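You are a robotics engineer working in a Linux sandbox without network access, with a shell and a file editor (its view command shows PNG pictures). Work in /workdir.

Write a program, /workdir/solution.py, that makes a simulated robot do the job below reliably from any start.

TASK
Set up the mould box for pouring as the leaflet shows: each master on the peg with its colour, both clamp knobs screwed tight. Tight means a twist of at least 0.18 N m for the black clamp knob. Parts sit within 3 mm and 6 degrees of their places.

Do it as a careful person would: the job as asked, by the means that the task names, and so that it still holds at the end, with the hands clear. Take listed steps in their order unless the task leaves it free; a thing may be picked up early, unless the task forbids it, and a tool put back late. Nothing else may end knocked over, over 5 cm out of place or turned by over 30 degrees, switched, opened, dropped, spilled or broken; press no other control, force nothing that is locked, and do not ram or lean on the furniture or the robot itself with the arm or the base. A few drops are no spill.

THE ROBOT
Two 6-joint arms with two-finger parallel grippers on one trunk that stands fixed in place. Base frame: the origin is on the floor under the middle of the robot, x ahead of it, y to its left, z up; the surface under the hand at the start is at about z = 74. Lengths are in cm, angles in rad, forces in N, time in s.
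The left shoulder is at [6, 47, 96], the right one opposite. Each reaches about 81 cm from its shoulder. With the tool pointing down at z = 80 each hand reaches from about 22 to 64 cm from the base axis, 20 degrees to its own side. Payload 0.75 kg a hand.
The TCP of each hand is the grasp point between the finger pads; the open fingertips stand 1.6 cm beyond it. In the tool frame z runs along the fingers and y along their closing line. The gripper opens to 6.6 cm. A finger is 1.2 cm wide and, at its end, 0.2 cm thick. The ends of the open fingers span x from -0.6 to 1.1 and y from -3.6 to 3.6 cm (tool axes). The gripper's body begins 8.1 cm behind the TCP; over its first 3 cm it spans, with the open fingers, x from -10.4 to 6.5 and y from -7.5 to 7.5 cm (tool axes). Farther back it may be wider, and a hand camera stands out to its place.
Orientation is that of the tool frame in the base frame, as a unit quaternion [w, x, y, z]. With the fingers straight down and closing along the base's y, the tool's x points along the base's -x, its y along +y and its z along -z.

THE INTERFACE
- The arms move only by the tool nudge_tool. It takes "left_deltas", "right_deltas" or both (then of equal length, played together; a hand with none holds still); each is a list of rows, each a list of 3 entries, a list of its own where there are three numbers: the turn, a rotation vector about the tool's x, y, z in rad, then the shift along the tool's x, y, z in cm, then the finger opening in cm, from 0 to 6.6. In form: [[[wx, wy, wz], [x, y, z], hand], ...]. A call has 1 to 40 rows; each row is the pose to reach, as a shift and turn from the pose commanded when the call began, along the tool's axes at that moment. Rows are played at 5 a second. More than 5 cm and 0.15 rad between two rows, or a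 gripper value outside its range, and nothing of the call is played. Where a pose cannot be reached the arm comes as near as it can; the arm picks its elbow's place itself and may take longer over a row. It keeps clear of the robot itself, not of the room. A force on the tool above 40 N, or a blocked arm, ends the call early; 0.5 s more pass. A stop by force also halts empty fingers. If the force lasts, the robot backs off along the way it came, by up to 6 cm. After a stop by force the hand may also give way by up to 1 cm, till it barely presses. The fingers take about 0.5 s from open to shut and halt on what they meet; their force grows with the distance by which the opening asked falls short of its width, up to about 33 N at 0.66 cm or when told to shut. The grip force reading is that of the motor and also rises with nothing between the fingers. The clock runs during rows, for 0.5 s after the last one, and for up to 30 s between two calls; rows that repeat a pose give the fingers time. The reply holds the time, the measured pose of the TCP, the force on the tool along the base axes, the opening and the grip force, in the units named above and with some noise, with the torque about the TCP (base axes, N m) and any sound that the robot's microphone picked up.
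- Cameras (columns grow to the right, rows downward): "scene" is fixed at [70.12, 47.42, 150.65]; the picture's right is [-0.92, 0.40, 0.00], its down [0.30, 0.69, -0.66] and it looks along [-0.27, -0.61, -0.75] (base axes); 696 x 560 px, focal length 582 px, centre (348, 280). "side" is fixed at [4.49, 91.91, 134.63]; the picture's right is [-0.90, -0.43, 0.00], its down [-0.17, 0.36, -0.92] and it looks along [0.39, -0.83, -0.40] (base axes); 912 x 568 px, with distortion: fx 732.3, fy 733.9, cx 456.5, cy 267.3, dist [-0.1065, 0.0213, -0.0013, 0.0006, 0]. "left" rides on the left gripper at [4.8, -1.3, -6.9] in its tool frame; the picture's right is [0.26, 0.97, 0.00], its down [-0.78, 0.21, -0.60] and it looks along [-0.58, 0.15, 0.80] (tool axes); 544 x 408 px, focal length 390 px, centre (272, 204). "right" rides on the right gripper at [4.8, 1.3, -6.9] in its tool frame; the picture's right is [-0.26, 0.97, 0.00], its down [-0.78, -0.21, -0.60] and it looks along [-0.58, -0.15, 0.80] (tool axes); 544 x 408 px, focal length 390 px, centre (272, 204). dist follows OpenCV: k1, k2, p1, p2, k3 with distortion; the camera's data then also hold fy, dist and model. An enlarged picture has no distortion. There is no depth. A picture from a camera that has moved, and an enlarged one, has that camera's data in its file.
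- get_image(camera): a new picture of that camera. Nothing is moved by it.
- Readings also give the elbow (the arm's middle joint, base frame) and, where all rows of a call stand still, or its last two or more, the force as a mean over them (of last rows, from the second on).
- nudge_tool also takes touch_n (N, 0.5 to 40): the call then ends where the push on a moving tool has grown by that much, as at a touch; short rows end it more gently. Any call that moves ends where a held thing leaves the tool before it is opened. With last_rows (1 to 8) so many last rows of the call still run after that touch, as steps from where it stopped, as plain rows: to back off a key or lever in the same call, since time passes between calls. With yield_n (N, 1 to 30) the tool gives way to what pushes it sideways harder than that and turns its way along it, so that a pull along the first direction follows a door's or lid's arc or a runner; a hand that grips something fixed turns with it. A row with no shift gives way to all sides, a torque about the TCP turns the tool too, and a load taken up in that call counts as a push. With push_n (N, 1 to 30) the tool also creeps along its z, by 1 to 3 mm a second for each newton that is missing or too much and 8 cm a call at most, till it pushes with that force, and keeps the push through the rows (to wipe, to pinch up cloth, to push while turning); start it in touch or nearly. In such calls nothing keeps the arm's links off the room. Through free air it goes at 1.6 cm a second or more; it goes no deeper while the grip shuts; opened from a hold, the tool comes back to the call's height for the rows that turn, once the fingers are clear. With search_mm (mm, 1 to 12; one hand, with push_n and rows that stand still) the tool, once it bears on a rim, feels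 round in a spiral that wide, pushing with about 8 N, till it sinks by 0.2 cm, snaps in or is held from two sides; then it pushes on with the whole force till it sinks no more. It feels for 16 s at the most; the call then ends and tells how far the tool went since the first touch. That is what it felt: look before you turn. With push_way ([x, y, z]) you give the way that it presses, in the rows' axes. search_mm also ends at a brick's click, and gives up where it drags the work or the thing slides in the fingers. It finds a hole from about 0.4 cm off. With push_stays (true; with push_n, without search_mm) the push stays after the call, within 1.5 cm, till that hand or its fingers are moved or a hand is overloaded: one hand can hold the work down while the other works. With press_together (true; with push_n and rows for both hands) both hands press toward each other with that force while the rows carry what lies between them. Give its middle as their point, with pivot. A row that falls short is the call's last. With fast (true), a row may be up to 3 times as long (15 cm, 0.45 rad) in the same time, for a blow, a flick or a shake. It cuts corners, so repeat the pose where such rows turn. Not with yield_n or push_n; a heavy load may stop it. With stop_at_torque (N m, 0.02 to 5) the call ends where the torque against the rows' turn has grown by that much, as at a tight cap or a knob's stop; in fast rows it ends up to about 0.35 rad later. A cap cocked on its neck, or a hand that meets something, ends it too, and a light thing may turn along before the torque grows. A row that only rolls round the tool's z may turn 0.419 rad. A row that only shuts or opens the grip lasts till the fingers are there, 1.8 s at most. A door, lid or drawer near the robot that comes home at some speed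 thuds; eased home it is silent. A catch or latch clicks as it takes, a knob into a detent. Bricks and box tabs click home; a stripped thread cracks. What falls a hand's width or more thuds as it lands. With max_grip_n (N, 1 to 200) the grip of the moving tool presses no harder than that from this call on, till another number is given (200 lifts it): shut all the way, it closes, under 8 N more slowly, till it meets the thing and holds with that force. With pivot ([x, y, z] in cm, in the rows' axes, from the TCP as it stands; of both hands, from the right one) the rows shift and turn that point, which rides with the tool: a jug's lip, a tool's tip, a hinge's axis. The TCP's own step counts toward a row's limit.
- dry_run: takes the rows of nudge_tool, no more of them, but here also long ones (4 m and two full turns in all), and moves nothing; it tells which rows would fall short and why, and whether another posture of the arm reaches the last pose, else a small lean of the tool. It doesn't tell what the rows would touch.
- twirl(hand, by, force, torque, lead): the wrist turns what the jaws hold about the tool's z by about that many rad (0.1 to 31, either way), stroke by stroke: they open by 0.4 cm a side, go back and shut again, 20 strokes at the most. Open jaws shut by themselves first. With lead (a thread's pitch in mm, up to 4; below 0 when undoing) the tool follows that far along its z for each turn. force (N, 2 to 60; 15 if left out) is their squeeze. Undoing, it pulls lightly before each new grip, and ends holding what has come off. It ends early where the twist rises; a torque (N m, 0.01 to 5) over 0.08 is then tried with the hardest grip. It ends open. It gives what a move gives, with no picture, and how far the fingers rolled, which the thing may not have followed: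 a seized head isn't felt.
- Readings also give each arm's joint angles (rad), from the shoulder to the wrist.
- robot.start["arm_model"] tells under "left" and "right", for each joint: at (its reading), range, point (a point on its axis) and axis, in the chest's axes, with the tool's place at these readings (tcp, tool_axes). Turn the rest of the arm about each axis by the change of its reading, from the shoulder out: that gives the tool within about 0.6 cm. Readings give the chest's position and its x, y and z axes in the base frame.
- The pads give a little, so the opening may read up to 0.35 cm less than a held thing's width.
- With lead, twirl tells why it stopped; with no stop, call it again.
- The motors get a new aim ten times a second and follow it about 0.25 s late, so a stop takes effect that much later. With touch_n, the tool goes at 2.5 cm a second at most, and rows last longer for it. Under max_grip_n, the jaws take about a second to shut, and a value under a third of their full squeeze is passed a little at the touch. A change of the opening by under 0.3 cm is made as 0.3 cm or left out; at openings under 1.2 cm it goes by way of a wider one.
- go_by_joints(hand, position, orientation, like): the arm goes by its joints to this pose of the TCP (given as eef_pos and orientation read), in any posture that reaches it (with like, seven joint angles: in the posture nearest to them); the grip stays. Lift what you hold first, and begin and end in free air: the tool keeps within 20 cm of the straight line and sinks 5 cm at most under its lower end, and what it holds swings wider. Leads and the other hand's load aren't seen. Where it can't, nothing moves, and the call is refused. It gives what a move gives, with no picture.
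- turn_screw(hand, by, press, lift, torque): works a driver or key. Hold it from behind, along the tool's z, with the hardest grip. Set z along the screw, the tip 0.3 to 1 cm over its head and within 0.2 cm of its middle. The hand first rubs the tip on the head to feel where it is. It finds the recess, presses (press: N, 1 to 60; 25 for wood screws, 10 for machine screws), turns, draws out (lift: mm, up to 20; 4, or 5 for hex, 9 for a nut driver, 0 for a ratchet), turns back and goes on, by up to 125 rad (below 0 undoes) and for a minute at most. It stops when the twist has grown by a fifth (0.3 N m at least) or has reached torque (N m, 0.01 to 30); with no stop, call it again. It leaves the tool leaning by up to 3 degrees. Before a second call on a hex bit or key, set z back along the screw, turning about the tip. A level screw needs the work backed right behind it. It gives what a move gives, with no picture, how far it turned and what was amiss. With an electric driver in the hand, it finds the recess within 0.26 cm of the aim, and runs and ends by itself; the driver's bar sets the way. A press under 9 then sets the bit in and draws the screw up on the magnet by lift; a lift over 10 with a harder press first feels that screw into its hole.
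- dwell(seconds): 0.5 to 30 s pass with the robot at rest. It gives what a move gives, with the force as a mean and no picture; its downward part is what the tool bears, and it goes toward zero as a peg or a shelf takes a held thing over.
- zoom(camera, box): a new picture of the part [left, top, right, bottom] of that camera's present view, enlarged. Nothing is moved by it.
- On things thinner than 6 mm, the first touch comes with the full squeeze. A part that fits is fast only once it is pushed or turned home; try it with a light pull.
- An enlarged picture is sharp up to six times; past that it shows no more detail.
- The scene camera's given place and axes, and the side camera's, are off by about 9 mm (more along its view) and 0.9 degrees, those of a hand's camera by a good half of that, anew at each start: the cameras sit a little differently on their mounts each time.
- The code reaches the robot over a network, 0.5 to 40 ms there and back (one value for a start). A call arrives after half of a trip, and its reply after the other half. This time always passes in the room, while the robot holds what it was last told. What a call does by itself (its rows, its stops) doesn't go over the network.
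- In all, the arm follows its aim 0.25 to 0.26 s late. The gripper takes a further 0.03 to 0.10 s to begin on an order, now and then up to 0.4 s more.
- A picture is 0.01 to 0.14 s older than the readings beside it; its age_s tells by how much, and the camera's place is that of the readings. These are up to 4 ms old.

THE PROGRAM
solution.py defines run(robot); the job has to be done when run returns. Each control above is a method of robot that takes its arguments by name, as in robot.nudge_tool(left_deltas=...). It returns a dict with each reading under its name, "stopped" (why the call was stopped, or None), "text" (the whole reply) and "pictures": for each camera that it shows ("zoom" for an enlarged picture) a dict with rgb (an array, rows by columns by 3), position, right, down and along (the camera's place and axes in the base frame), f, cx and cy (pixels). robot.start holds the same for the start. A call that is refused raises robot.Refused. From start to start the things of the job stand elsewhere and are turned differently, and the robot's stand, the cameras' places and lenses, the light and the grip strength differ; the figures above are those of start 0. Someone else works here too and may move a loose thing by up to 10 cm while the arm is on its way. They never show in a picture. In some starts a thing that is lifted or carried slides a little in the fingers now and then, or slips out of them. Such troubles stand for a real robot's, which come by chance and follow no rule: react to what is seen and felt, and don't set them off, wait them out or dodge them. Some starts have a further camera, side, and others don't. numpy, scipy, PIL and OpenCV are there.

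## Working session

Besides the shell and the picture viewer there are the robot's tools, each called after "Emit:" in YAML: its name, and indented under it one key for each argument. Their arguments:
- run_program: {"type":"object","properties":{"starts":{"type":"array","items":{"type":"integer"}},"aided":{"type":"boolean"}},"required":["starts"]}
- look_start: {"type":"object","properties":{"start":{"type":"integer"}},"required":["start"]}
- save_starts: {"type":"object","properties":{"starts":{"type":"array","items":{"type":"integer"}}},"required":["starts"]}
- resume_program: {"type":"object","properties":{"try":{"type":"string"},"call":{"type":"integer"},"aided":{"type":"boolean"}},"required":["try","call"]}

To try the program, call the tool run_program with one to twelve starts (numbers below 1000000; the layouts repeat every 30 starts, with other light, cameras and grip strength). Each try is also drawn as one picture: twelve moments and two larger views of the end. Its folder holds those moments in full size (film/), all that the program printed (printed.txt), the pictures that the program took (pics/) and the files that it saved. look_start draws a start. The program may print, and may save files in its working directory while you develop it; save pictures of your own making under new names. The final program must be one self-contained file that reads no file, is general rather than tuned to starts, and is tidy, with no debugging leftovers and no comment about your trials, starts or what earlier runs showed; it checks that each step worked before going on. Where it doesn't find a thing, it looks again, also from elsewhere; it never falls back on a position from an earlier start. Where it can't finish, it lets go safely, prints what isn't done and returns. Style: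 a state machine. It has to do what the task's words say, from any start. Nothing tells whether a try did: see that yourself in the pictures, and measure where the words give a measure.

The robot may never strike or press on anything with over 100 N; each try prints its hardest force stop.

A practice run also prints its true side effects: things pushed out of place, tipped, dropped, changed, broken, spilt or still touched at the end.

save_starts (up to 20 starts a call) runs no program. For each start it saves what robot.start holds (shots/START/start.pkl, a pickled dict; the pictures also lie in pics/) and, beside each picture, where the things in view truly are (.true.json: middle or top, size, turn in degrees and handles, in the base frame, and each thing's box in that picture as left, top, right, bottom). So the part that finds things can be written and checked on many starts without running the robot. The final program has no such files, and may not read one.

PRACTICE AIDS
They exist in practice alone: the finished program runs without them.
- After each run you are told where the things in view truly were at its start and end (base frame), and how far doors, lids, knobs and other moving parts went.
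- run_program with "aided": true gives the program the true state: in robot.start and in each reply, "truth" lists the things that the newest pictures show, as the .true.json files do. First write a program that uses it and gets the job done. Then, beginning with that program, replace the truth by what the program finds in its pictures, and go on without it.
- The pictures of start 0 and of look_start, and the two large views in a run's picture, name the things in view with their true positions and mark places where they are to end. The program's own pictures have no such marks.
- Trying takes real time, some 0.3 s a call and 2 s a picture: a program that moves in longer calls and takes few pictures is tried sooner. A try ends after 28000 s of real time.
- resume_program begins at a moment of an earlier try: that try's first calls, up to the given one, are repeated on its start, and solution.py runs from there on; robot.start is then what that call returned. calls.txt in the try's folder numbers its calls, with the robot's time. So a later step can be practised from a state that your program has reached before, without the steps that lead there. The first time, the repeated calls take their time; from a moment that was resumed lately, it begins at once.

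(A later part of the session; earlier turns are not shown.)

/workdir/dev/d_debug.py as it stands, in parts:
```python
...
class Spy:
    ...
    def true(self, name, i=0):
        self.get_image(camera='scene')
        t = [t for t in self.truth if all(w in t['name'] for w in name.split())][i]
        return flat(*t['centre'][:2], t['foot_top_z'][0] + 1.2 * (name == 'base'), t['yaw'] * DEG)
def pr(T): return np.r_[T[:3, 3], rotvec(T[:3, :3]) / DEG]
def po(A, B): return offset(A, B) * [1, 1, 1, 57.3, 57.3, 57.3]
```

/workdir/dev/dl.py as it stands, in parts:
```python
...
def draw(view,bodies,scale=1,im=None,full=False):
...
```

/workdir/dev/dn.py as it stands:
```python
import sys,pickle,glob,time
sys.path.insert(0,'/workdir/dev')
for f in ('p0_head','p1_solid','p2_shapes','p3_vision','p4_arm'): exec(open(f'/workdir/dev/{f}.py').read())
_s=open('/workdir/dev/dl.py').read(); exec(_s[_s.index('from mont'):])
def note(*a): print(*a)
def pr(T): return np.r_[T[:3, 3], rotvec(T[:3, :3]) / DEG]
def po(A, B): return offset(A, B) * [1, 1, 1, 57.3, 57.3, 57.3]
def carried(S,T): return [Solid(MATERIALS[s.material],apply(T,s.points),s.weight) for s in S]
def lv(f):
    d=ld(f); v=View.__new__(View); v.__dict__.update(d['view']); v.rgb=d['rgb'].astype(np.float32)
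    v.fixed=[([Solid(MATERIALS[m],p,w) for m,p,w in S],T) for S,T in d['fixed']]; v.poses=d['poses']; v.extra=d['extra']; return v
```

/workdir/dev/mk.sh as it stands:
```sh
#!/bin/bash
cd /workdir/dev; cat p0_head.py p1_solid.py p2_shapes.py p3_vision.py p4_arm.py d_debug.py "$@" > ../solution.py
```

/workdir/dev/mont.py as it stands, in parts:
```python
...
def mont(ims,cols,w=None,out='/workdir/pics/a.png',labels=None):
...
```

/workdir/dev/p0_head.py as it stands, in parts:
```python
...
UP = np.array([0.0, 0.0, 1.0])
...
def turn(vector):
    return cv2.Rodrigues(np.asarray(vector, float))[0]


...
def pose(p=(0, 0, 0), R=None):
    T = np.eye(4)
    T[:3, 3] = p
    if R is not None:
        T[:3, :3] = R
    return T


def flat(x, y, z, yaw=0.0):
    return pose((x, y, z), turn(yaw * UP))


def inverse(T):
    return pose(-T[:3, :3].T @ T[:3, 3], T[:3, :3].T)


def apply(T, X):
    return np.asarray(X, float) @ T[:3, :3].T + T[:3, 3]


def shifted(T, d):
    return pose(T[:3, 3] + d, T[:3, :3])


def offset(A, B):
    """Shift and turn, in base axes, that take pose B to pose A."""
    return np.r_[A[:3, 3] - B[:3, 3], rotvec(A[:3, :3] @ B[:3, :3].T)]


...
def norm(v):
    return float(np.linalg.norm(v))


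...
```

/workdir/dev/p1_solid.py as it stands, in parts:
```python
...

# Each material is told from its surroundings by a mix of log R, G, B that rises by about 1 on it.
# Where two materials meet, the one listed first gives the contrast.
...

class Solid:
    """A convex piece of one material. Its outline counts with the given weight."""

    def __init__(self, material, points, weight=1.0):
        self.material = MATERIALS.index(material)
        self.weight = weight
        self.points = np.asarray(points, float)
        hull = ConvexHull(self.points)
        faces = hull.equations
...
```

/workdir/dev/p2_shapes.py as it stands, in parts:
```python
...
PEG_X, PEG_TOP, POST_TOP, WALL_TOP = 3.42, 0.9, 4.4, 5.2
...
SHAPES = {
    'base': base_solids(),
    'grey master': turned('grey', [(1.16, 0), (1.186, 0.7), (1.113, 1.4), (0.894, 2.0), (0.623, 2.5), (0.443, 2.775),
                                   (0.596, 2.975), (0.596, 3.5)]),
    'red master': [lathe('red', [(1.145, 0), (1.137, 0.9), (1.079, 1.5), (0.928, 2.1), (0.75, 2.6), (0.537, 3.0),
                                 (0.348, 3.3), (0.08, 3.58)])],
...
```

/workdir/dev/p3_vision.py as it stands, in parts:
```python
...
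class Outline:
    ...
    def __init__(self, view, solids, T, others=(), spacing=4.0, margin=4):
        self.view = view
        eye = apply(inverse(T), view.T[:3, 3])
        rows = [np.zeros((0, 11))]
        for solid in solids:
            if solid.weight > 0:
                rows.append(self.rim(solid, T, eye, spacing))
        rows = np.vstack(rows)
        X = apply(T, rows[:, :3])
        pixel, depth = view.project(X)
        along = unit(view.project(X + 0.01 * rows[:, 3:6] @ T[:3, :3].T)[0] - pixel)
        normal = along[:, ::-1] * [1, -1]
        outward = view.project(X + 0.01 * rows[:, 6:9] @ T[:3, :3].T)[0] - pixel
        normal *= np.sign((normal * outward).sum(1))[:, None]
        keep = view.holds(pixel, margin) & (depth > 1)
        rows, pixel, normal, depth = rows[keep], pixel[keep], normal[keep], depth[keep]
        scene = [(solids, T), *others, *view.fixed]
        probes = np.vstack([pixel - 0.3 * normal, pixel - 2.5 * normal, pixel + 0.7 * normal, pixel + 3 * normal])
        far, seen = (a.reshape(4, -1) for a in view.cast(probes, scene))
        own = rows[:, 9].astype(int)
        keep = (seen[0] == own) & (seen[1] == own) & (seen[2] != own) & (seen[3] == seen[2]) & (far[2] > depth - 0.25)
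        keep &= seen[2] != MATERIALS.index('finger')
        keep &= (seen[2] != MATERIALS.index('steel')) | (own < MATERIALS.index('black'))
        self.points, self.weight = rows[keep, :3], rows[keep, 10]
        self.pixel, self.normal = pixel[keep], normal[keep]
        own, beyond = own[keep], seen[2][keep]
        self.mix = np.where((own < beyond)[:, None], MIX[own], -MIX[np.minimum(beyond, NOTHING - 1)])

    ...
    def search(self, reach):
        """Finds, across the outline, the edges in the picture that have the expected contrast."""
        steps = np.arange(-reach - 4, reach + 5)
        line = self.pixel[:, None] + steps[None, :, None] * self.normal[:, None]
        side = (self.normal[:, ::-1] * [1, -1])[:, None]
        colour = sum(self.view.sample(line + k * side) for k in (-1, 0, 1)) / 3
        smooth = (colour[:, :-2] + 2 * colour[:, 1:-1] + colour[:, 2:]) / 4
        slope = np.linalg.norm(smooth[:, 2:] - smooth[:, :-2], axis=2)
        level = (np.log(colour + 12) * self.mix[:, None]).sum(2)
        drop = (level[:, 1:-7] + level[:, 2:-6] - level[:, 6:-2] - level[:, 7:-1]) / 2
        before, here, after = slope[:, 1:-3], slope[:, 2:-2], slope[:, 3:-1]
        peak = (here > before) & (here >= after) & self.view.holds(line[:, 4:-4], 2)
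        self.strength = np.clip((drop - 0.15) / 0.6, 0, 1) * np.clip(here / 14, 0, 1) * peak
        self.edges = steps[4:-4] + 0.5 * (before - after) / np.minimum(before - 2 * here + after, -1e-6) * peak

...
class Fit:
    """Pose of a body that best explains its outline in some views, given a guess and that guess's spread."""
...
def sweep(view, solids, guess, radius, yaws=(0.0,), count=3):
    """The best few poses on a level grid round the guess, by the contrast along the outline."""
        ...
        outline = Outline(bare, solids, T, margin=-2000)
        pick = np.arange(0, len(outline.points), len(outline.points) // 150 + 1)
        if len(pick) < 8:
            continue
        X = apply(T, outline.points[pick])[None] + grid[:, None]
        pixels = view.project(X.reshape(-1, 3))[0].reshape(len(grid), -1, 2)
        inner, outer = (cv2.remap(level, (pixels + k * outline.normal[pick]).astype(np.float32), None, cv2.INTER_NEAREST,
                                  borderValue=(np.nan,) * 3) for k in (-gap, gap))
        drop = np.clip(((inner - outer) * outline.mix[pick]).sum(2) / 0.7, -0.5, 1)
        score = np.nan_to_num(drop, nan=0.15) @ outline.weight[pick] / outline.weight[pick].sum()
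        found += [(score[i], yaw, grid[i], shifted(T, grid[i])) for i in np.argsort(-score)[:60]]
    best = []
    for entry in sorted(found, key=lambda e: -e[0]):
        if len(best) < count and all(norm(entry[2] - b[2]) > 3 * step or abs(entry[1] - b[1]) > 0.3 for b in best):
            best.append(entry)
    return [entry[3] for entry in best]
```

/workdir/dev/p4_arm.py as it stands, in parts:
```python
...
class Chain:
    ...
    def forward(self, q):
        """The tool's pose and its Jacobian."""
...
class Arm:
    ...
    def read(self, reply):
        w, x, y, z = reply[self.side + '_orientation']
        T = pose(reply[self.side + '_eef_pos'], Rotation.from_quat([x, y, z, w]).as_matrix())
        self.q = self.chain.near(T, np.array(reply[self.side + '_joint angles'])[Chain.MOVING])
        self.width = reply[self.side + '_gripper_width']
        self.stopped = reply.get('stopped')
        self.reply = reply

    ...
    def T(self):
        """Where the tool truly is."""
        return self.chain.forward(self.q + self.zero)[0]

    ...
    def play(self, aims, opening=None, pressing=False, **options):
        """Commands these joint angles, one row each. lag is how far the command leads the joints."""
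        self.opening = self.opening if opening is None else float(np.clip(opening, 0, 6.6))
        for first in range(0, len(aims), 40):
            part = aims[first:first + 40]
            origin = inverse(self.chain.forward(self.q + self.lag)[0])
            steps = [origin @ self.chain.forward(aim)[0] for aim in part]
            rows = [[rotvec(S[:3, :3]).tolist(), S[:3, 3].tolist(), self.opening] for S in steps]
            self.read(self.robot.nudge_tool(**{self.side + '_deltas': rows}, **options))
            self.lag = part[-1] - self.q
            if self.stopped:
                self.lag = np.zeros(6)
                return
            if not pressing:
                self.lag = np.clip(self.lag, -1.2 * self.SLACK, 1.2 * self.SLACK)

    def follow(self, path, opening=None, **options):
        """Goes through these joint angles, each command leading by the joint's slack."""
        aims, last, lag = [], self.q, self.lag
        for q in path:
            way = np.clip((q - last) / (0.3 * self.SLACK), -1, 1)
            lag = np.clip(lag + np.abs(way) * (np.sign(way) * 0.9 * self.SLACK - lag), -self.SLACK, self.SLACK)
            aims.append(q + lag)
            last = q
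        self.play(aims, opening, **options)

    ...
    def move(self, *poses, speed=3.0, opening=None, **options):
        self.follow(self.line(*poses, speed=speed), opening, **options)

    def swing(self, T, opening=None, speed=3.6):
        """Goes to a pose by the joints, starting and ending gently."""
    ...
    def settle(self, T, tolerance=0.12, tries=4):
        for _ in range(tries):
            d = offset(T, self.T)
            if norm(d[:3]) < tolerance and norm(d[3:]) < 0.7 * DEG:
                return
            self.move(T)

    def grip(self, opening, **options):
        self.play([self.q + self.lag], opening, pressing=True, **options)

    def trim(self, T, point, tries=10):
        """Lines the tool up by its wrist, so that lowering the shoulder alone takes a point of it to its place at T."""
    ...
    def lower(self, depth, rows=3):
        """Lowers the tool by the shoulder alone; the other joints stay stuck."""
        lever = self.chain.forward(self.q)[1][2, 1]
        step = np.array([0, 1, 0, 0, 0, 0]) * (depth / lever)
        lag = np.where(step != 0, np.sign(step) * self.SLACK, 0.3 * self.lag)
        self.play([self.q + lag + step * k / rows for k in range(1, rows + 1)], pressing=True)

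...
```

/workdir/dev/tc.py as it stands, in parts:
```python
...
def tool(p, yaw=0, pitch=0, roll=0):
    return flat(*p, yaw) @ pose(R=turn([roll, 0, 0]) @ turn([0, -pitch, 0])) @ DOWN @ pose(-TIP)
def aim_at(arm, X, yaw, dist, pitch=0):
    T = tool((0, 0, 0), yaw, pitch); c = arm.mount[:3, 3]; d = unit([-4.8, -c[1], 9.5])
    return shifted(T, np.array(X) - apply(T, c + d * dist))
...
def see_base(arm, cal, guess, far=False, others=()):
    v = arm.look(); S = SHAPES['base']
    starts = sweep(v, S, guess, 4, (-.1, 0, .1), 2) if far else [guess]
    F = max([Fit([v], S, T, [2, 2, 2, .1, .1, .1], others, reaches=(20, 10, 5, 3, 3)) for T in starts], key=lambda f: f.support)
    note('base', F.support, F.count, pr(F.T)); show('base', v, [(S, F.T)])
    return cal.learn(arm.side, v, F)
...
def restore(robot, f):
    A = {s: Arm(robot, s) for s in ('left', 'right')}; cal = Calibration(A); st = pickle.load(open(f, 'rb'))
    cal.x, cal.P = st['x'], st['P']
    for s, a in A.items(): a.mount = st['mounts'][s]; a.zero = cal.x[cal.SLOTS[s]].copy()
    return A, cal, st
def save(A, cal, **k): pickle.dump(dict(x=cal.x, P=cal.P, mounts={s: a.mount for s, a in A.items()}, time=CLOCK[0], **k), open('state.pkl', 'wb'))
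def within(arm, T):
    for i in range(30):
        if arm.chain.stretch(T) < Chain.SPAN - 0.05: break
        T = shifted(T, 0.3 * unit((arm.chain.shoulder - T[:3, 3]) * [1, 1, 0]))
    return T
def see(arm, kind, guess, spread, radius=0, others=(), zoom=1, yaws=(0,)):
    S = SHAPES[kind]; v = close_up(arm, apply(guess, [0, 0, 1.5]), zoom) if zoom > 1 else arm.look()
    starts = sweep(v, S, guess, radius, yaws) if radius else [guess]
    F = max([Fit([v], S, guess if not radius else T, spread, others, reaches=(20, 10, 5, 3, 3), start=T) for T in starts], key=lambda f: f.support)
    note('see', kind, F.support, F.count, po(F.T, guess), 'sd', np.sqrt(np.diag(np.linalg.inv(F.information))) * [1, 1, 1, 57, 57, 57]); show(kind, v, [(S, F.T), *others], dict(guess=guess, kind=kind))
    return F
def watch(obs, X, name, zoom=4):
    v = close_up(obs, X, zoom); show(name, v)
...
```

View /workdir/pics/a.png

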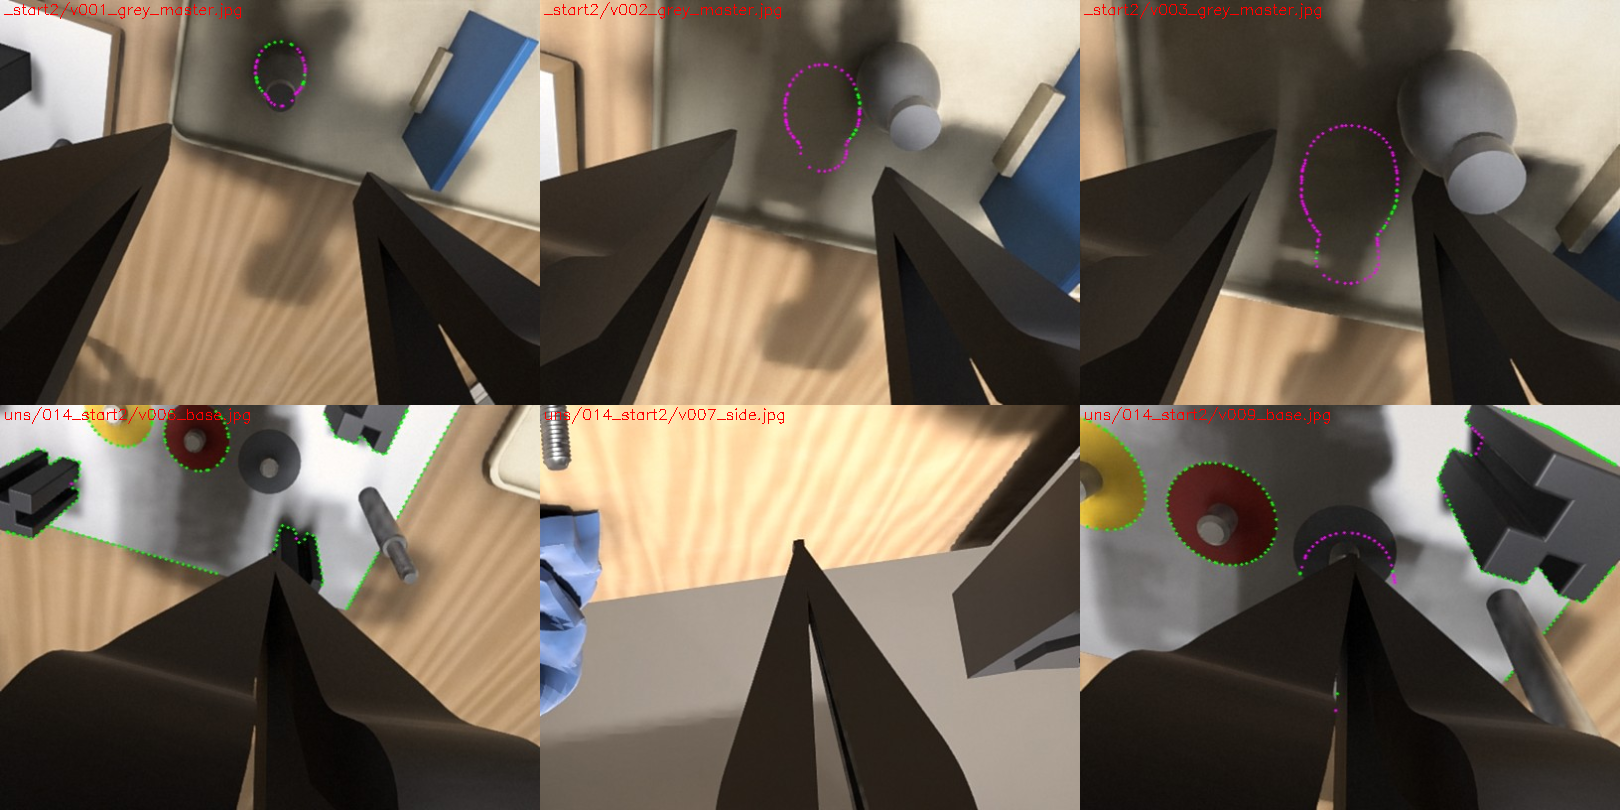

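```bash
cd /workdir; cat > dev/g1.py <<'E'
exec(open('/workdir/dev/dn.py').read())
def c(v,x,y):
    p=v.rgb[y-3:y+4,x-3:x+4].reshape(-1,3); m=p.mean(0); return f'{m.round()} sd{p.std(0).mean():.1f} lnB/R {np.log((m[2]+4)/(m[0]+4)):.2f} lnB/G {np.log((m[2]+4)/(m[1]+4)):.2f}'
v=lv('runs/014_start2/v001_grey_master.pkl')
for n,x,y in (('m body',282,62),('m top',282,96),('tray',250,90),('tray',312,75),('tray',282,32),('tray lit',400,60),('wood',250,200),('woodsh',285,270)): print(n,c(v,x,y))
v=lv('runs/014_start2/v003_grey_master.pkl')
for n,x,y in (('m body',380,100),('m left',335,105),('m top',410,182),('tray',300,105),('tray',250,200),('tray',470,170),('tray lit',480,60),('finger',420,300)): print(n,c(v,x,y))
v=lv('runs/014_start2/v009_base.pkl')
for n,x,y in (('disc',250,120),('plate',210,60),('plate',330,170),('plate lit',330,60),('post',450,100),('post',480,60)): print(n,c(v,x,y))
E
python3 dev/g1.py; ls runs/007_start2 | grep pkl | tr '\n' ' '; cat dev/shapes2.py
```

```text
m body [47. 44. 39.] sd1.6 lnB/R -0.16 lnB/G -0.10
m top [42. 41. 40.] sd1.3 lnB/R -0.06 lnB/G -0.03
tray [59. 54. 44.] sd2.8 lnB/R -0.26 lnB/G -0.18
tray [73. 69. 61.] sd3.7 lnB/R -0.16 lnB/G -0.12
tray [53. 48. 39.] sd2.1 lnB/R -0.28 lnB/G -0.19
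tray lit [212. 201. 180.] sd1.2 lnB/R -0.16 lnB/G -0.11
wood [184. 152. 117.] sd4.2 lnB/R -0.45 lnB/G -0.26
woodsh [112.  92.  70.] sd3.2 lnB/R -0.45 lnB/G -0.26
m body [120. 119. 120.] sd2.0 lnB/R 0.00 lnB/G 0.01
m left [35. 32. 29.] sd1.4 lnB/R -0.18 lnB/G -0.10
m top [144. 144. 148.] sd2.7 lnB/R 0.03 lnB/G 0.03
tray [36. 31. 24.] sd1.2 lnB/R -0.36 lnB/G -0.23
tray [46. 41. 32.] sd1.3 lnB/R -0.32 lnB/G -0.22
tray [79. 74. 66.] sd1.5 lnB/R -0.17 lnB/G -0.11
tray lit [233. 225. 206.] sd1.5 lnB/R -0.12 lnB/G -0.09
finger [31. 27. 23.] sd1.0 lnB/R -0.28 lnB/G -0.14
disc [34. 33. 33.] sd1.4 lnB/R -0.03 lnB/G -0.01
plate [58. 55. 50.] sd1.3 lnB/R -0.13 lnB/G -0.07
plate [123. 123. 123.] sd3.5 lnB/R -0.00 lnB/G 0.00
plate lit [229. 226. 223.] sd1.2 lnB/R -0.03 lnB/G -0.01
post [24. 24. 24.] sd1.2 lnB/R -0.01 lnB/G 0.02
post [95. 94. 98.] sd1.4 lnB/R 0.03 lnB/G 0.04
cross0.pkl cross0z.pkl cross1.pkl cross1z.pkl cross2.pkl cross2z.pkl cup0.pkl cup0z.pkl cup1.pkl cup1z.pkl cup2.pkl cup2z.pkl fl0.6.pkl fl0.pkl fl1.5.pkl fl2.5.pkl fl3.5.pkl fl4.5.pkl fl5.5.pkl fl6.6.pkl fr0.6.pkl fr0.pkl fr1.5.pkl fr2.5.pkl fr3.5.pkl fr4.5.pkl fr5.5.pkl fr6.6.pkl gre0.pkl gre0z.pkl gre1.pkl gre1z.pkl knob0.pkl knob0z.pkl knob1.pkl knob1z.pkl knob2.pkl knob2z.pkl l00.pkl l01.pkl l02.pkl l03.pkl l04.pkl l05.pkl l06.pkl l07.pkl l08.pkl l09.pkl l10.pkl l11.pkl l12.pkl l13.pkl l14.pkl l15.pkl l16.pkl l17.pkl l18.pkl l19.pkl l20.pkl l21.pkl l22.pkl l23.pkl l24.pkl l25.pkl l26.pkl l27.pkl l28.pkl l29.pkl r00.pkl r01.pkl r02.pkl r03.pkl r04.pkl r05.pkl r06.pkl r07.pkl r08.pkl r09.pkl r10.pkl r11.pkl r12.pkl r13.pkl r14.pkl r15.pkl r16.pkl r17.pkl r18.pkl r19.pkl r20.pkl r21.pkl r22.pkl r23.pkl r24.pkl r25.pkl r26.pkl r27.pkl r28.pkl r29.pkl r30.pkl r31.pkl r32.pkl r33.pkl r34.pkl r35.pkl r36.pkl r37.pkl r38.pkl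 r39.pkl r40.pkl r41.pkl r42.pkl r43.pkl r44.pkl red0.pkl red0z.pkl red1.pkl red1z.pkl sho0.pkl sho0z.pkl sho1.pkl sho1z.pkl yel0.pkl yel0z.pkl yel1.pkl yel1z.pkl def prof(P,pre,zs): return [(P[f'{pre}{i}'],z) for i,z in enumerate(zs)]
def frusta(m,pr,**k): return [lathe(m,[a,b],**k) for a,b in zip(pr,pr[1:])]
ZR=[0,0.9,1.5,2.1,2.6,3.0,3.3]
def red(P): return frusta('red',prof(P,'r',ZR)+[(P['rt'],P['h'])])
PR=dict(r0=1.15,r1=1.15,r2=1.1,r3=.93,r4=.72,r5=.5,r6=.3,rt=.06,h=3.6)
def yellow(P): return frusta('yellow',[(P['f'],0),(P['f'],P['hf']),(P['b'],P['hb']),(P['b'],P['hc']),(P['d1'],3.0),(P['d2'],3.3),(P['d3'],P['h']-.08),(0.05,P['h'])])
PY=dict(f=.95,hf=.55,b=1.12,hb=.8,hc=2.6,d1=1.0,d2=.73,d3=.4,h=3.55)
def grey(P): return frusta('grey',prof(P,'r',[0,.7,1.4,2.0,2.5])+[(P['n'],P['hn']),(P['c'],P['hc']),(P['c'],P['h'])])
PG=dict(r0=1.2,r1=1.18,r2=1.08,r3=.85,r4=.58,n=.42,hn=2.8,c=.52,hc=3.0,h=3.5)
def cup(P): return frusta('orange',[(P['a'],P['za']),(P['a'],P['zb']),(P['r'],P['zc']),(P['r'],3.6)])
PC=dict(a=1.2,za=1.1,zb=1.3,r=2.1,zc=2.8)
def knob(P):
    S=[lathe('black',[(P['f'],0),(P['f'],P['hf'])]),lathe('black',[(P['v'],P['hf']),(P['v'],P['h'])])]
    for k in range(3):
        pts=[(r*np.cos(a+k*np.pi/3+s),r*np.sin(a+k*np.pi/3+s),z) for s in (0,np.pi) for a,r in ((-.4,P['l3']),(-.22,P['l2']),(-.08,P['l1']),(.08,P['l1']),(.22,P['l2']),(.4,P['l3'])) for z in (P['hf'],P['h'])]
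        S.append(Solid('black',pts))
    return S
PK=dict(f=1.1,hf=.5,v=1.25,h=1.6,l1=1.45,l2=1.39,l3=1.28)
def cross(P): return [block('green',(-P['l'],P['l']),(-P['w'],P['w']),(0,P['h'])),block('green',(-P['v'],P['v']),(-P['m'],P['m']),(0,P['h']))]
PX=dict(l=9.7,w=1.4,v=1.1,m=4.4,h=.8)
def wall(P,k): return [block('blue',(-P[k],P[k]),(-P['t'],P['t']),(0,P['h']))]
PW=dict(long=5.45,short=3.25,t=.25,h=5.2)
```

```bash
cd /workdir/dev; python3 - <<'E'
s=open('p1_solid.py').read()
a=s.index('# Each material is told'); b=s.index('class Solid')
s=s[:a]+'''# Each material is told from its surroundings by one of two mixes of log R, G, B that rise by about 1 on it.
# Where two materials meet, the one listed first gives the contrast.
CONTRAST = {
    'red': [(1.2, -1.2, 0.0)],
    'blue': [(-1.6, 0.0, 1.6)],
    'green': [(-1.6, 3.2, -1.6)],
    'orange': [(1.1, -0.3, -0.8)],
    'yellow': [(0.0, 1.3, -1.3)],
    'black': [(-0.5, -0.5, -0.5)],
    'finger': [(-0.4, -0.4, -0.4)],
    'grey': [(-1.4, -0.6, 0.2), (-5.5, 0.0, 5.5)],
    'plate': [(-3.2, 0.0, 3.2)],
    'steel': [(0.0, 0.0, 0.0)],
}
MATERIALS = list(CONTRAST)
MIX = np.array([(mixes[0], mixes[-1]) for mixes in CONTRAST.values()], np.float32).transpose(0, 2, 1)
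NOTHING = len(MATERIALS)


'''+s[b:]
open('p1_solid.py','w').write(s)
s=open('p3_vision.py').read()
s=s.replace("np.where((own < beyond)[:, None], MIX","np.where((own < beyond)[:, None, None], MIX")
s=s.replace("""        level = (np.log(colour + 12) * self.mix[:, None]).sum(2)
        drop = (level[:, 1:-7] + level[:, 2:-6] - level[:, 6:-2] - level[:, 7:-1]) / 2
""","""        slope /= 2 + 0.12 * np.minimum(smooth[:, 1:-1].mean(2), 100)
        level = np.log(colour + 12) @ self.mix
        drop = (level[:, 1:-7] + level[:, 2:-6] - level[:, 6:-2] - level[:, 7:-1]).max(2) / 2
""")
s=s.replace("np.clip(here / 14, 0, 1)","np.minimum(here, 1)")
s=s.replace("np.clip(((inner - outer) * outline.mix[pick]).sum(2) / 0.7, -0.5, 1)","np.clip(np.einsum('gpc,pcm->gpm', inner - outer, outline.mix[pick]).max(2) / 0.7, -0.5, 1)")
open('p3_vision.py','w').write(s)
s=open('p4_arm.py').read()
s=s.replace("(depth / lever)","(-depth / lever)")
s=s.replace("""        for first in range(0, len(aims), 40):
            part = aims[first:first + 40]
""","""        aims = list(self.spaced([self.q + self.lag, *aims]))
        for first in range(0, len(aims), 40):
            part = aims[first:first + 40]
""")
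s=s.replace("""    def follow(self, path""","""    def spaced(self, aims):
        \"\"\"All but the first of these joint angles, with more in between where a step is too long for a row.\"\"\"
        for a, b in zip(aims, aims[1:]):
            d = offset(self.chain.forward(b)[0], self.chain.forward(a)[0])
            count = int(max(norm(d[:3]) / 4.6, norm(d[3:]) / 0.14)) + 1
            yield from np.linspace(a, b, count + 1)[1:]

    def follow(self, path""")
open('p4_arm.py','w').write(s)
E
cat > g2.py <<'E'
exec(open('/workdir/dev/dn.py').read())
ims=[]
for n,rad in ((1,4),(2,5),(3,5)):
    v=lv(glob.glob(f'/workdir/runs/014_start2/v00{n}*.pkl')[0]); g=v.extra['guess']; S=SHAPES['grey master']; t=time.time()
    Fs=[Fit([v],S,T,[1,1,.15,.01,.01,.001],reaches=(20,10,5,3,3)) for T in sweep(v,S,g,rad)]
    for F in Fs: print(n,F.support,F.count,F.T[:3,3])
    F=max(Fs,key=lambda f:f.support); print(time.time()-t); ims.append(draw(v,[(S,F.T)]))
mont(ims,3)
E
python3 g2.py
```

```text
1 0.6176470588235294 68 [48.18  6.12 74.42]
1 0.35294117647058826 68 [44.52  3.68 74.4 ]
1 0.3142857142857143 70 [44.51  6.26 74.4 ]
0.19919562339782715
2 0.7964601769911505 113 [50.47  7.93 74.65]
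2 0.7964601769911505 113 [50.47  7.93 74.65]
2 0.1592920353982301 113 [49.64  8.64 74.41]
0.22394394874572754
3 0.8091603053435115 131 [50.26  9.   74.47]
3 0.24161073825503357 149 [48.34  5.79 74.51]
3 0.17475728155339806 103 [48.29 10.51 74.41]
0.3134031295776367
```

View /workdir/pics/a.png

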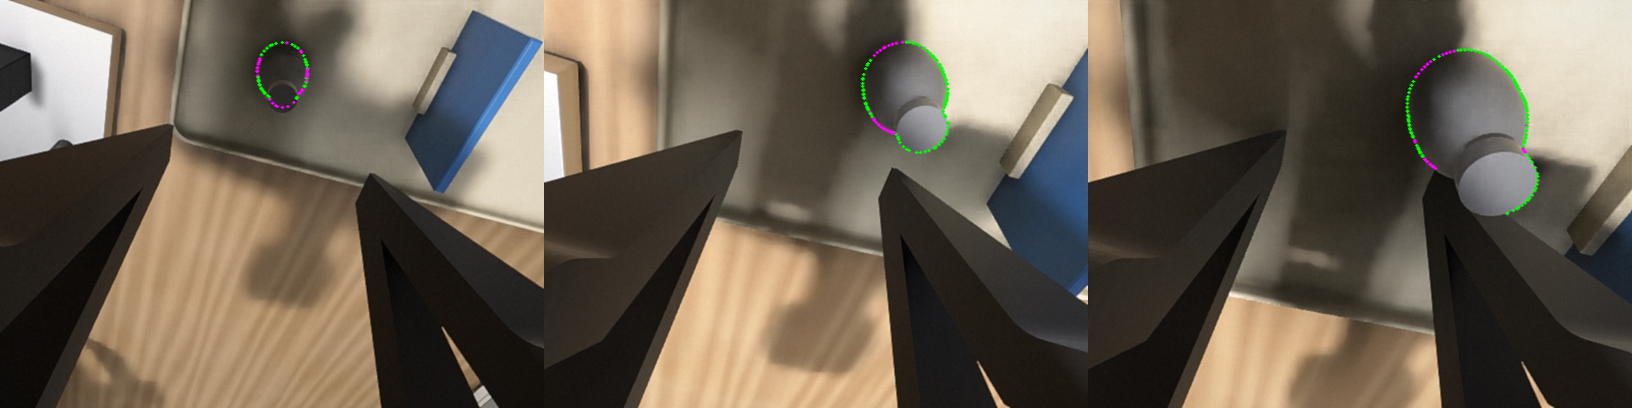

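```bash
cd /workdir/dev; cat >> tc.py <<'E'
REST = [1, 1, .15, .01, .01, .3]
def fetch(robot, arm, kind, grasp, opening, i=0, others=(), force=None, lift=10):
    """grasp: function of the part's pose giving the tool's pose"""
    round_ = 'master' in kind or kind == 'cup'; sp = REST[:5] + [.001 if round_ else .1]
    for attempt in range(3):
        P = robot.true(kind, i)
        if round_: P = flat(*P[:3, 3])
        back = lambda G, d: G @ pose((0, 0, -d))
        arm.swing(within(arm, back(grasp(P), 9)), opening=opening + 1)
        P = see(arm, kind, P, sp, 2, others).T
        arm.move(within(arm, back(grasp(P), 3.6)), opening=opening); F = see(arm, kind, P, sp, 0, others)
        if F.support > .5: break
    P = F.T; G = grasp(P)
    arm.move(back(G, 2), G, speed=1.5); note('at grasp', po(arm.T, G)); arm.settle(G, .2, 2); note('settled', po(arm.T, G))
    P = see(arm, kind, P, [.3, .3, .15, .01, .01, sp[5]], 0, others).T; note('in tool before', po(inverse(arm.T) @ P, inverse(G) @ P))
    if force: arm.grip(0, max_grip_n=force)
    else: arm.grip(0)
    note('width', arm.width); P = see(arm, kind, P, [.3, .3, .15, .05, .05, sp[5]], 0, others).T; H = inverse(arm.T) @ P
    arm.move(shifted(arm.T, 2 * UP), within(arm, shifted(arm.T, lift * UP)), speed=2); P = see(arm, kind, arm.T @ H, [.3, .3, .15, .05, .05, sp[5]]).T; note('lift change', po(inverse(arm.T) @ P, H), arm.width)
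    return inverse(arm.T) @ P
E
cat > t9.py <<'E'
def run(robot):
    robot = Spy(robot); A, cal, st = restore(robot, '/workdir/runs/012_start2/state.pkl'); L, R = A['left'], A['right']; B = st['B']
    R.swing(aim_at(R, B[:3, 3] + [0, 0, 3], 1.9, 28, 0.65))
    placed = []
    for kind, x, tipz, pyaw in (('grey master', -PEG_X, .5, -1.57), ('yellow master', PEG_X, .9, -1.57), ('red master', 0, .5, 0)):
        H = fetch(robot, L, kind, lambda P: tool(P[:3, 3] + [0, 0, tipz], -1.57, 0), 3.8)
        seat = lambda z: pose(apply(B, [x, 0, z]), turn((pyaw + 1.57) * UP)) @ inverse(H)
        L.swing(seat(10)); B = see_base(L, cal, B, True, [(SHAPES[kind], L.T @ H)] + placed)
        L.move(seat(PEG_TOP + 0.6), speed=2); L.settle(seat(PEG_TOP + 0.35), .2, 2)
        for attempt in range(4):
            P = see(L, kind, L.T @ H, [.1, .1, .1, .02, .02, .001], others=[(SHAPES['base'], B)] + placed, zoom=1.8).T; H = inverse(L.T) @ P
            B = see(L, 'base', B, [.2, .2, .2, .005, .005, .01], others=[(SHAPES[kind], P)] + placed).T
            point = H[:3, 3]; L.trim(seat(PEG_TOP), point); watch(R, apply(B, [x, 0, 1.5]), 'trimmed', 6)
            gap = (inverse(B) @ L.T @ H)[2, 3] - PEG_TOP; note('before', pr(inverse(B) @ L.T @ H))
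            L.lower(gap + 0.7); now = inverse(B) @ L.T @ H; note('after', pr(now), L.reply['left_force']); watch(R, apply(B, [x, 0, 1.5]), 'lowered', 6)
            if now[2, 3] < PEG_TOP - 0.35: break
            L.move(seat(PEG_TOP + 0.35))
        L.move(seat(-0.3), speed=0.5, pressing=True); note('home', pr(inverse(B) @ L.T @ H), L.reply['left_force'])
        L.grip(3.2); L.move(shifted(L.T, 10 * UP)); watch(R, apply(B, [x, 0, 1.5]), 'done', 4)
        placed.append((SHAPES[kind], B @ pose((x, 0, 0))))
        note('true', pr(inverse(robot.true('base')) @ robot.true(kind)))
    save(A, cal, B=B)
E
./mk.sh tc.py t9.py
```

```text
(no output)
```

Emit:
resume_program:
  try: "012_start2"
  call: 43
  aided: true

```text
start 2: the program ran to its end; ended at 206 s after 210 calls; force stops 0; side effects: none; picture: runs/015_start2/film.png
truly, at the start (base frame, cm): mould box base middle [48.6, -13.5, 78.4], turned -166.0 degrees; grey nozzle master middle [48.0, 5.8, 76.1], turned -90.0 degrees; red nose master middle [48.0, 18.2, 76.2], turned -90.0 degrees; yellow tank master middle [48.0, 12.0, 76.2], turned -90.0 degrees; long mould wall middle [66.0, 15.5, 77.0], turned -90.0 degrees; short mould wall middle [55.5, 17.5, 77.0], turned -90.0 degrees; long mould wall middle [61.0, 15.5, 77.0], turned -90.0 degrees; short mould wall middle [55.5, 7.5, 77.0], turned -90.0 degrees; green clamp cross middle [61.0, -42.8, 75.7], turned -89.0 degrees; orange pouring cup middle [48.0, -37.0, 76.3], turned -89.0 degrees; black clamp knob middle [48.0, -43.8, 75.2], turned -89.0 degrees; black clamp knob middle [48.1, -50.0, 75.2], turned -89.0 degrees; grey mould tray middle [54.0, -42.9, 74.8], turned -89.0 degrees; cream mould tray middle [56.0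, 12.0, 74.7], turned -90.0 degrees
truly, at the end (base frame, cm): mould box base middle [30.2, -0.3, 78.4], turned 177.0 degrees; grey nozzle master middle [33.6, -0.5, 77.1], turned -87.0 degrees; red nose master middle [32.0, 1.4, 76.4], turned -72.0 degrees; yellow tank master middle [26.7, -0.1, 77.2], turned -91.0 degrees; long mould wall middle [66.0, 15.5, 77.0], turned -90.0 degrees; short mould wall middle [55.5, 17.5, 77.0], turned -90.0 degrees; long mould wall middle [61.0, 15.5, 77.0], turned -90.0 degrees; short mould wall middle [55.5, 7.5, 77.0], turned -90.0 degrees; green clamp cross middle [61.0, -42.8, 75.7], turned -89.0 degrees; orange pouring cup middle [48.0, -37.0, 76.3], turned -89.0 degrees; cream mould tray middle [56.0, 12.0, 74.7], turned -90.0 degrees; grey mould tray middle [54.0, -42.9, 74.8], turned -89.0 degrees; blue t-shirt middle [53.7, 40.8, 78.6], its own corners (two of the hem, then the upper outer ends) [[54.3, 43.5, 78.6], [44.5, 39.6, 74.1], [52.2, 43.3, 74.1], [60.3, 29.2, 74.1]], the middle of its top edge [52.7, 37.7, 74.7], 12% lying open
```

```bash
cd /workdir; cat runs/015_start2/log.txt | sed 's/ sd \[.*//' | cut -c1-170; ls runs/015_start2/*.jpg | sed 's/.*\/v//;s/.jpg//' | tr '\n' ' '
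```

```text
  71.6 see grey master 0.592 71 [ 0.2   0.11  0.05  0.04  0.29 -0.  ]
  72.7 see grey master 0.019 104 [ 0.05 -0.06  0.   -0.01 -0.03 -0.  ]
  73.8 see grey master 0.784 74 [ 0.19  0.12 -0.   -0.03  0.38 -0.  ]
  74.9 see grey master 0.686 102 [ 0.   -0.    0.07 -0.01  0.08  0.  ]
  76.4 at grasp [-0.02  0.06 -0.31  0.11  0.04  0.06]
  77.9 settled [-0.17  0.17 -0.54  0.44  0.38  0.15]
  77.9 see grey master 0.76 150 [ 0.02  0.07 -0.01  0.74 -1.33  0.  ]
  77.9 in tool before [-0.12  0.16 -0.53 -0.42 -0.4   0.11]
  78.9 width 2.18
  78.9 see grey master 0.811 95 [-0.21  0.03  0.04  0.07  1.31  0.  ]
  81.0 see grey master 0.823 96 [ 0.07 -0.07 -0.02 -0.18  0.1  -0.  ]
  81.0 lift change [-0.01 -0.01  0.01  0.06 -0.09  0.01] 2.17
  83.4 base 0.991 268 [ 29.86  -0.53  75.21  -0.42   0.04 176.83]
  83.4 learn left [ 0.03  0.09  0.01 -0.03 -0.27 -0.13] chi 1.338
  86.3 see grey master 0.614 171 [ 0.08  0.13  0.06  0.12 -0.99  0.  ]
  86.3 see base 0.958 379 [-0.05  0.02  0.08  0.18 -0.55  0.13]
  89.1 trim 3 [ 0.    0.    0.    0.01 -0.04  0.15]
  89.1 before [  -3.48    0.08    1.21   -0.79    0.81 -177.35]
  90.2 after [  -3.48    0.21    1.17   -0.41    0.96 -177.37] [-3.8, 8.9, 16.0]
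  91.0 see grey master 0.693 163 [ 0.04 -0.03  0.01  0.61  0.41 -0.  ]
  91.0 see base 0.959 345 [ 0.01 -0.02  0.04  0.06 -0.03  0.04]
  94.9 trim 5 [ 0.    0.    0.    0.04 -0.02  0.2 ]
  94.9 before [  -3.52    0.12    1.35    1.8    -1.19 -177.45]
  96.1 after [  -3.48    0.08    1.13    2.08   -1.68 -177.38] [-5.0, 8.6, 16.4]
  96.8 see grey master 0.647 167 [ 0.05 -0.07 -0.01  0.5   0.22 -0.  ]
  96.8 see base 0.945 349 [-0.    0.01 -0.02  0.   -0.02  0.01]
 102.4 trim 7 [ 0.    0.    0.   -0.06  0.04  0.05]
 102.4 before [  -3.47    0.11    1.18    1.83    0.04 -177.27]
 103.5 after [  -3.41    0.14    1.18    2.19    0.2  -177.44] [-1.2, 2.5, 13.7]
 104.3 see grey master 0.616 172 [ 0.06 -0.02 -0.02 -0.16 -0.2  -0.  ]
 104.3 see base 0.952 355 [-0.01  0.06 -0.01 -0.02  0.01 -0.01]
 112.0 trim 10 [ 0.    0.    0.   -0.2  -0.48  0.12]
 112.0 before [  -3.32   -0.03    1.17    1.15    1.4  -177.29]
 113.2 after [  -3.29   -0.3     0.46    1.28    0.76 -177.26] [1.7, -2.8, 3.0]
 114.2 home [  -3.35   -0.21    0.3     1.12   -0.28 -176.9 ] [-6.8, 11.8, 11.4]
 116.5 true [-3.41  0.02  0.2   0.    0.   93.  ]
 119.0 see yellow master 0.94 50 [0.09 0.17 0.08 0.09 0.07 0.  ]
 120.2 see yellow master 0.931 72 [-0.01 -0.01 -0.03 -0.13 -0.03  0.  ]
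 121.6 at grasp [ 0.1   0.16  0.14 -0.02 -0.31 -0.04]
 122.3 settled [-0.02  0.1  -0.03 -0.02 -0.14  0.05]
 122.3 see yellow master 0.716 95 [-0.01 -0.05  0.04  0.03 -0.33  0.  ]
 122.3 in tool before [-0.04 -0.04 -0.03  0.07  0.04 -0.02]
 123.3 width 2.15
 123.3 see yellow master 0.783 60 [ 0.06  0.03  0.09 -1.12 -1.25  0.  ]
 125.3 see yellow master 0.847 59 [ 0.04 -0.03  0.02 -0.09  0.96  0.  ]
 125.3 lift change [ 0.02 -0.02 -0.03  0.86 -0.    0.  ] 2.15
 128.2 base 0.974 352 [ 29.86  -0.62  75.26  -0.55   0.13 176.96]
 128.2 learn left [ 0.1  -0.06  0.06 -0.1  -0.35 -0.12] chi 3.899
 130.9 see yellow master 0.824 74 [ 0.02 -0.06  0.08 -0.26  0.17  0.  ]
 130.9 see base 0.883 256 [-0.03 -0.04  0.14  0.19 -0.26 -0.08]
 137.8 trim 9 [ 0.    0.    0.   -0.02 -0.01  0.13]
 137.8 before [   3.38    0.08    1.16   -0.27    2.04 -177.17]
 139.0 after [   3.37    0.19    1.12   -0.28    2.29 -177.08] [-3.0, 6.3, 15.9]
 139.8 see yellow master 0.722 72 [ 0.09  0.02  0.11 -0.01 -0.9   0.  ]
 139.8 see base 0.878 244 [ 0.    0.02 -0.01  0.01 -0.03  0.04]
 144.4 trim 6 [ 0.    0.    0.   -0.04 -0.03  0.  ]
 144.4 before [   3.38    0.1     1.22   -0.86    1.28 -177.09]
 145.6 after [   3.47   -0.08    0.54   -0.7     0.4  -177.15] [0.1, 1.2, 5.6]
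 146.6 home [   3.45   -0.06    0.54    0.03    0.72 -177.15] [-5.1, 13.5, 16.4]
 148.8 true [ 3.41 -0.02  0.2   0.    0.   92.  ]
 151.9 see red master 0.83 47 [ 0.05  0.1  -0.01 -0.03 -0.04  0.  ]
 153.0 see red master 0.831 65 [-0.02 -0.05 -0.02  0.12 -0.03  0.  ]
 154.4 at grasp [-0.14  0.33 -0.22  0.06  0.04  0.13]
 155.8 settled [-0.13  0.03 -0.06  0.13  0.14  0.02]
 155.8 see red master 0.638 94 [-0.01  0.03  0.1   0.17 -0.14  0.  ]
 155.8 in tool before [ 0.01  0.07 -0.09 -0.17 -0.13  0.08]
 157.2 width 2.15
 157.2 see red master 0.767 60 [-0.06  0.03  0.06 -0.18  0.24 -0.  ]
 159.2 see red master 0.9 60 [ 0.08 -0.04  0.03 -0.04 -0.51  0.  ]
 159.2 lift change [ 0.02 -0.   -0.06 -0.49  0.01  0.05] 2.15
 163.0 base 0.95 222 [ 29.65  -0.69  75.2   -0.15   0.26 177.33]
 163.0 learn left [-0.1  -0.05  0.   -0.17 -0.09  0.18] chi 2.106
 166.4 see red master 0.806 67 [ 0.04 -0.01 -0.01 -0.07 -0.64 -0.  ]
 166.4 see base 0.951 257 [-0.08 -0.03  0.07  0.14  0.07  0.13]
 174.1 trim 10 [ 0.    0.    0.    0.29 -0.65  0.23]
 174.1 before [ -0.03  -0.15   1.25  -0.55   0.21 -87.63]
 175.2 after [  0.23  -0.06   0.56  -0.36  -0.31 -87.84] [1.6, -3.3, 3.4]
 176.0 see red master 0.833 66 [ 0.06 -0.01  0.    0.25 -0.09  0.  ]
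 176.0 see base 0.96 256 [-0.01  0.09  0.01 -0.06  0.02 -0.04]
 183.6 trim 10 [ 0.    0.    0.   -0.54 -0.11  0.64]
 183.6 before [  0.19   0.02   0.82  -4.76   0.55 -87.57]
 184.8 after [  0.2   -0.     0.63  -4.86   0.63 -87.55] [-3.3, -0.5, 2.4]
 185.7 see red master 0.754 65 [ 0.05 -0.01  0.    0.26 -0.09  0.  ]
 185.7 see base 0.941 245 [-0.01  0.01 -0.   -0.03  0.01  0.01]
 193.3 trim 10 [ 0.    0.    0.   -0.39  0.    0.43]
 193.3 before [  0.17  -0.04   0.62  -5.33   1.6  -87.42]
 194.4 after [  0.17  -0.04   0.55  -5.35   1.77 -87.29] [-6.9, 2.4, 1.1]
 195.2 see red master 0.846 65 [ 0.03 -0.02 -0.    0.12 -0.07  0.  ]
 195.2 see base 0.897 264 [ 0.22  0.09  0.01  0.05 -0.01 -0.02]
 200.7 trim 7 [ 0.    0.    0.    0.05 -0.04 -0.05]
 200.7 before [ -0.03   0.01   1.01  -1.58   0.66 -87.19]
 201.8 after [ -0.03  -0.02   0.91  -1.58   0.67 -87.41] [-8.4, 3.8, 3.9]
 203.7 home [ -1.36  -0.18   1.24   0.19   1.91 -86.46] [-5.5, 5.6, 11.7]
 206.2 true [ -1.71  -1.79  -0.5    0.     0.   111.  ]
001_grey_master 002_grey_master 003_grey_master 004_grey_master 005_grey_master 006_grey_master 007_grey_master 008_base 009_grey_master 010_base 011_trimmed 012_lowered 013_grey_master 014_base 015_trimmed 016_lowered 017_grey_master 018_base 019_trimmed 020_lowered 021_grey_master 022_base 023_trimmed 024_lowered 025_done 026_yellow_master 027_yellow_master 028_yellow_master 029_yellow_master 030_yellow_master 031_base 032_yellow_master 033_base 034_trimmed 035_lowered 036_yellow_master 037_base 038_trimmed 039_lowered 040_done 041_red_master 042_red_master 043_red_master 044_red_master 045_red_master 046_base 047_red_master 048_base 049_trimmed 050_lowered 051_red_master 052_base 053_trimmed 054_lowered 055_red_master 056_base 057_trimmed 058_lowered 059_red_master 060_base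 061_trimmed 062_lowered 063_done 
```

```bash
cd /workdir; ./v 015 4 420 2 9 11 12 23 24 25 34 35 47 49 50
```

```text
(no output)
```

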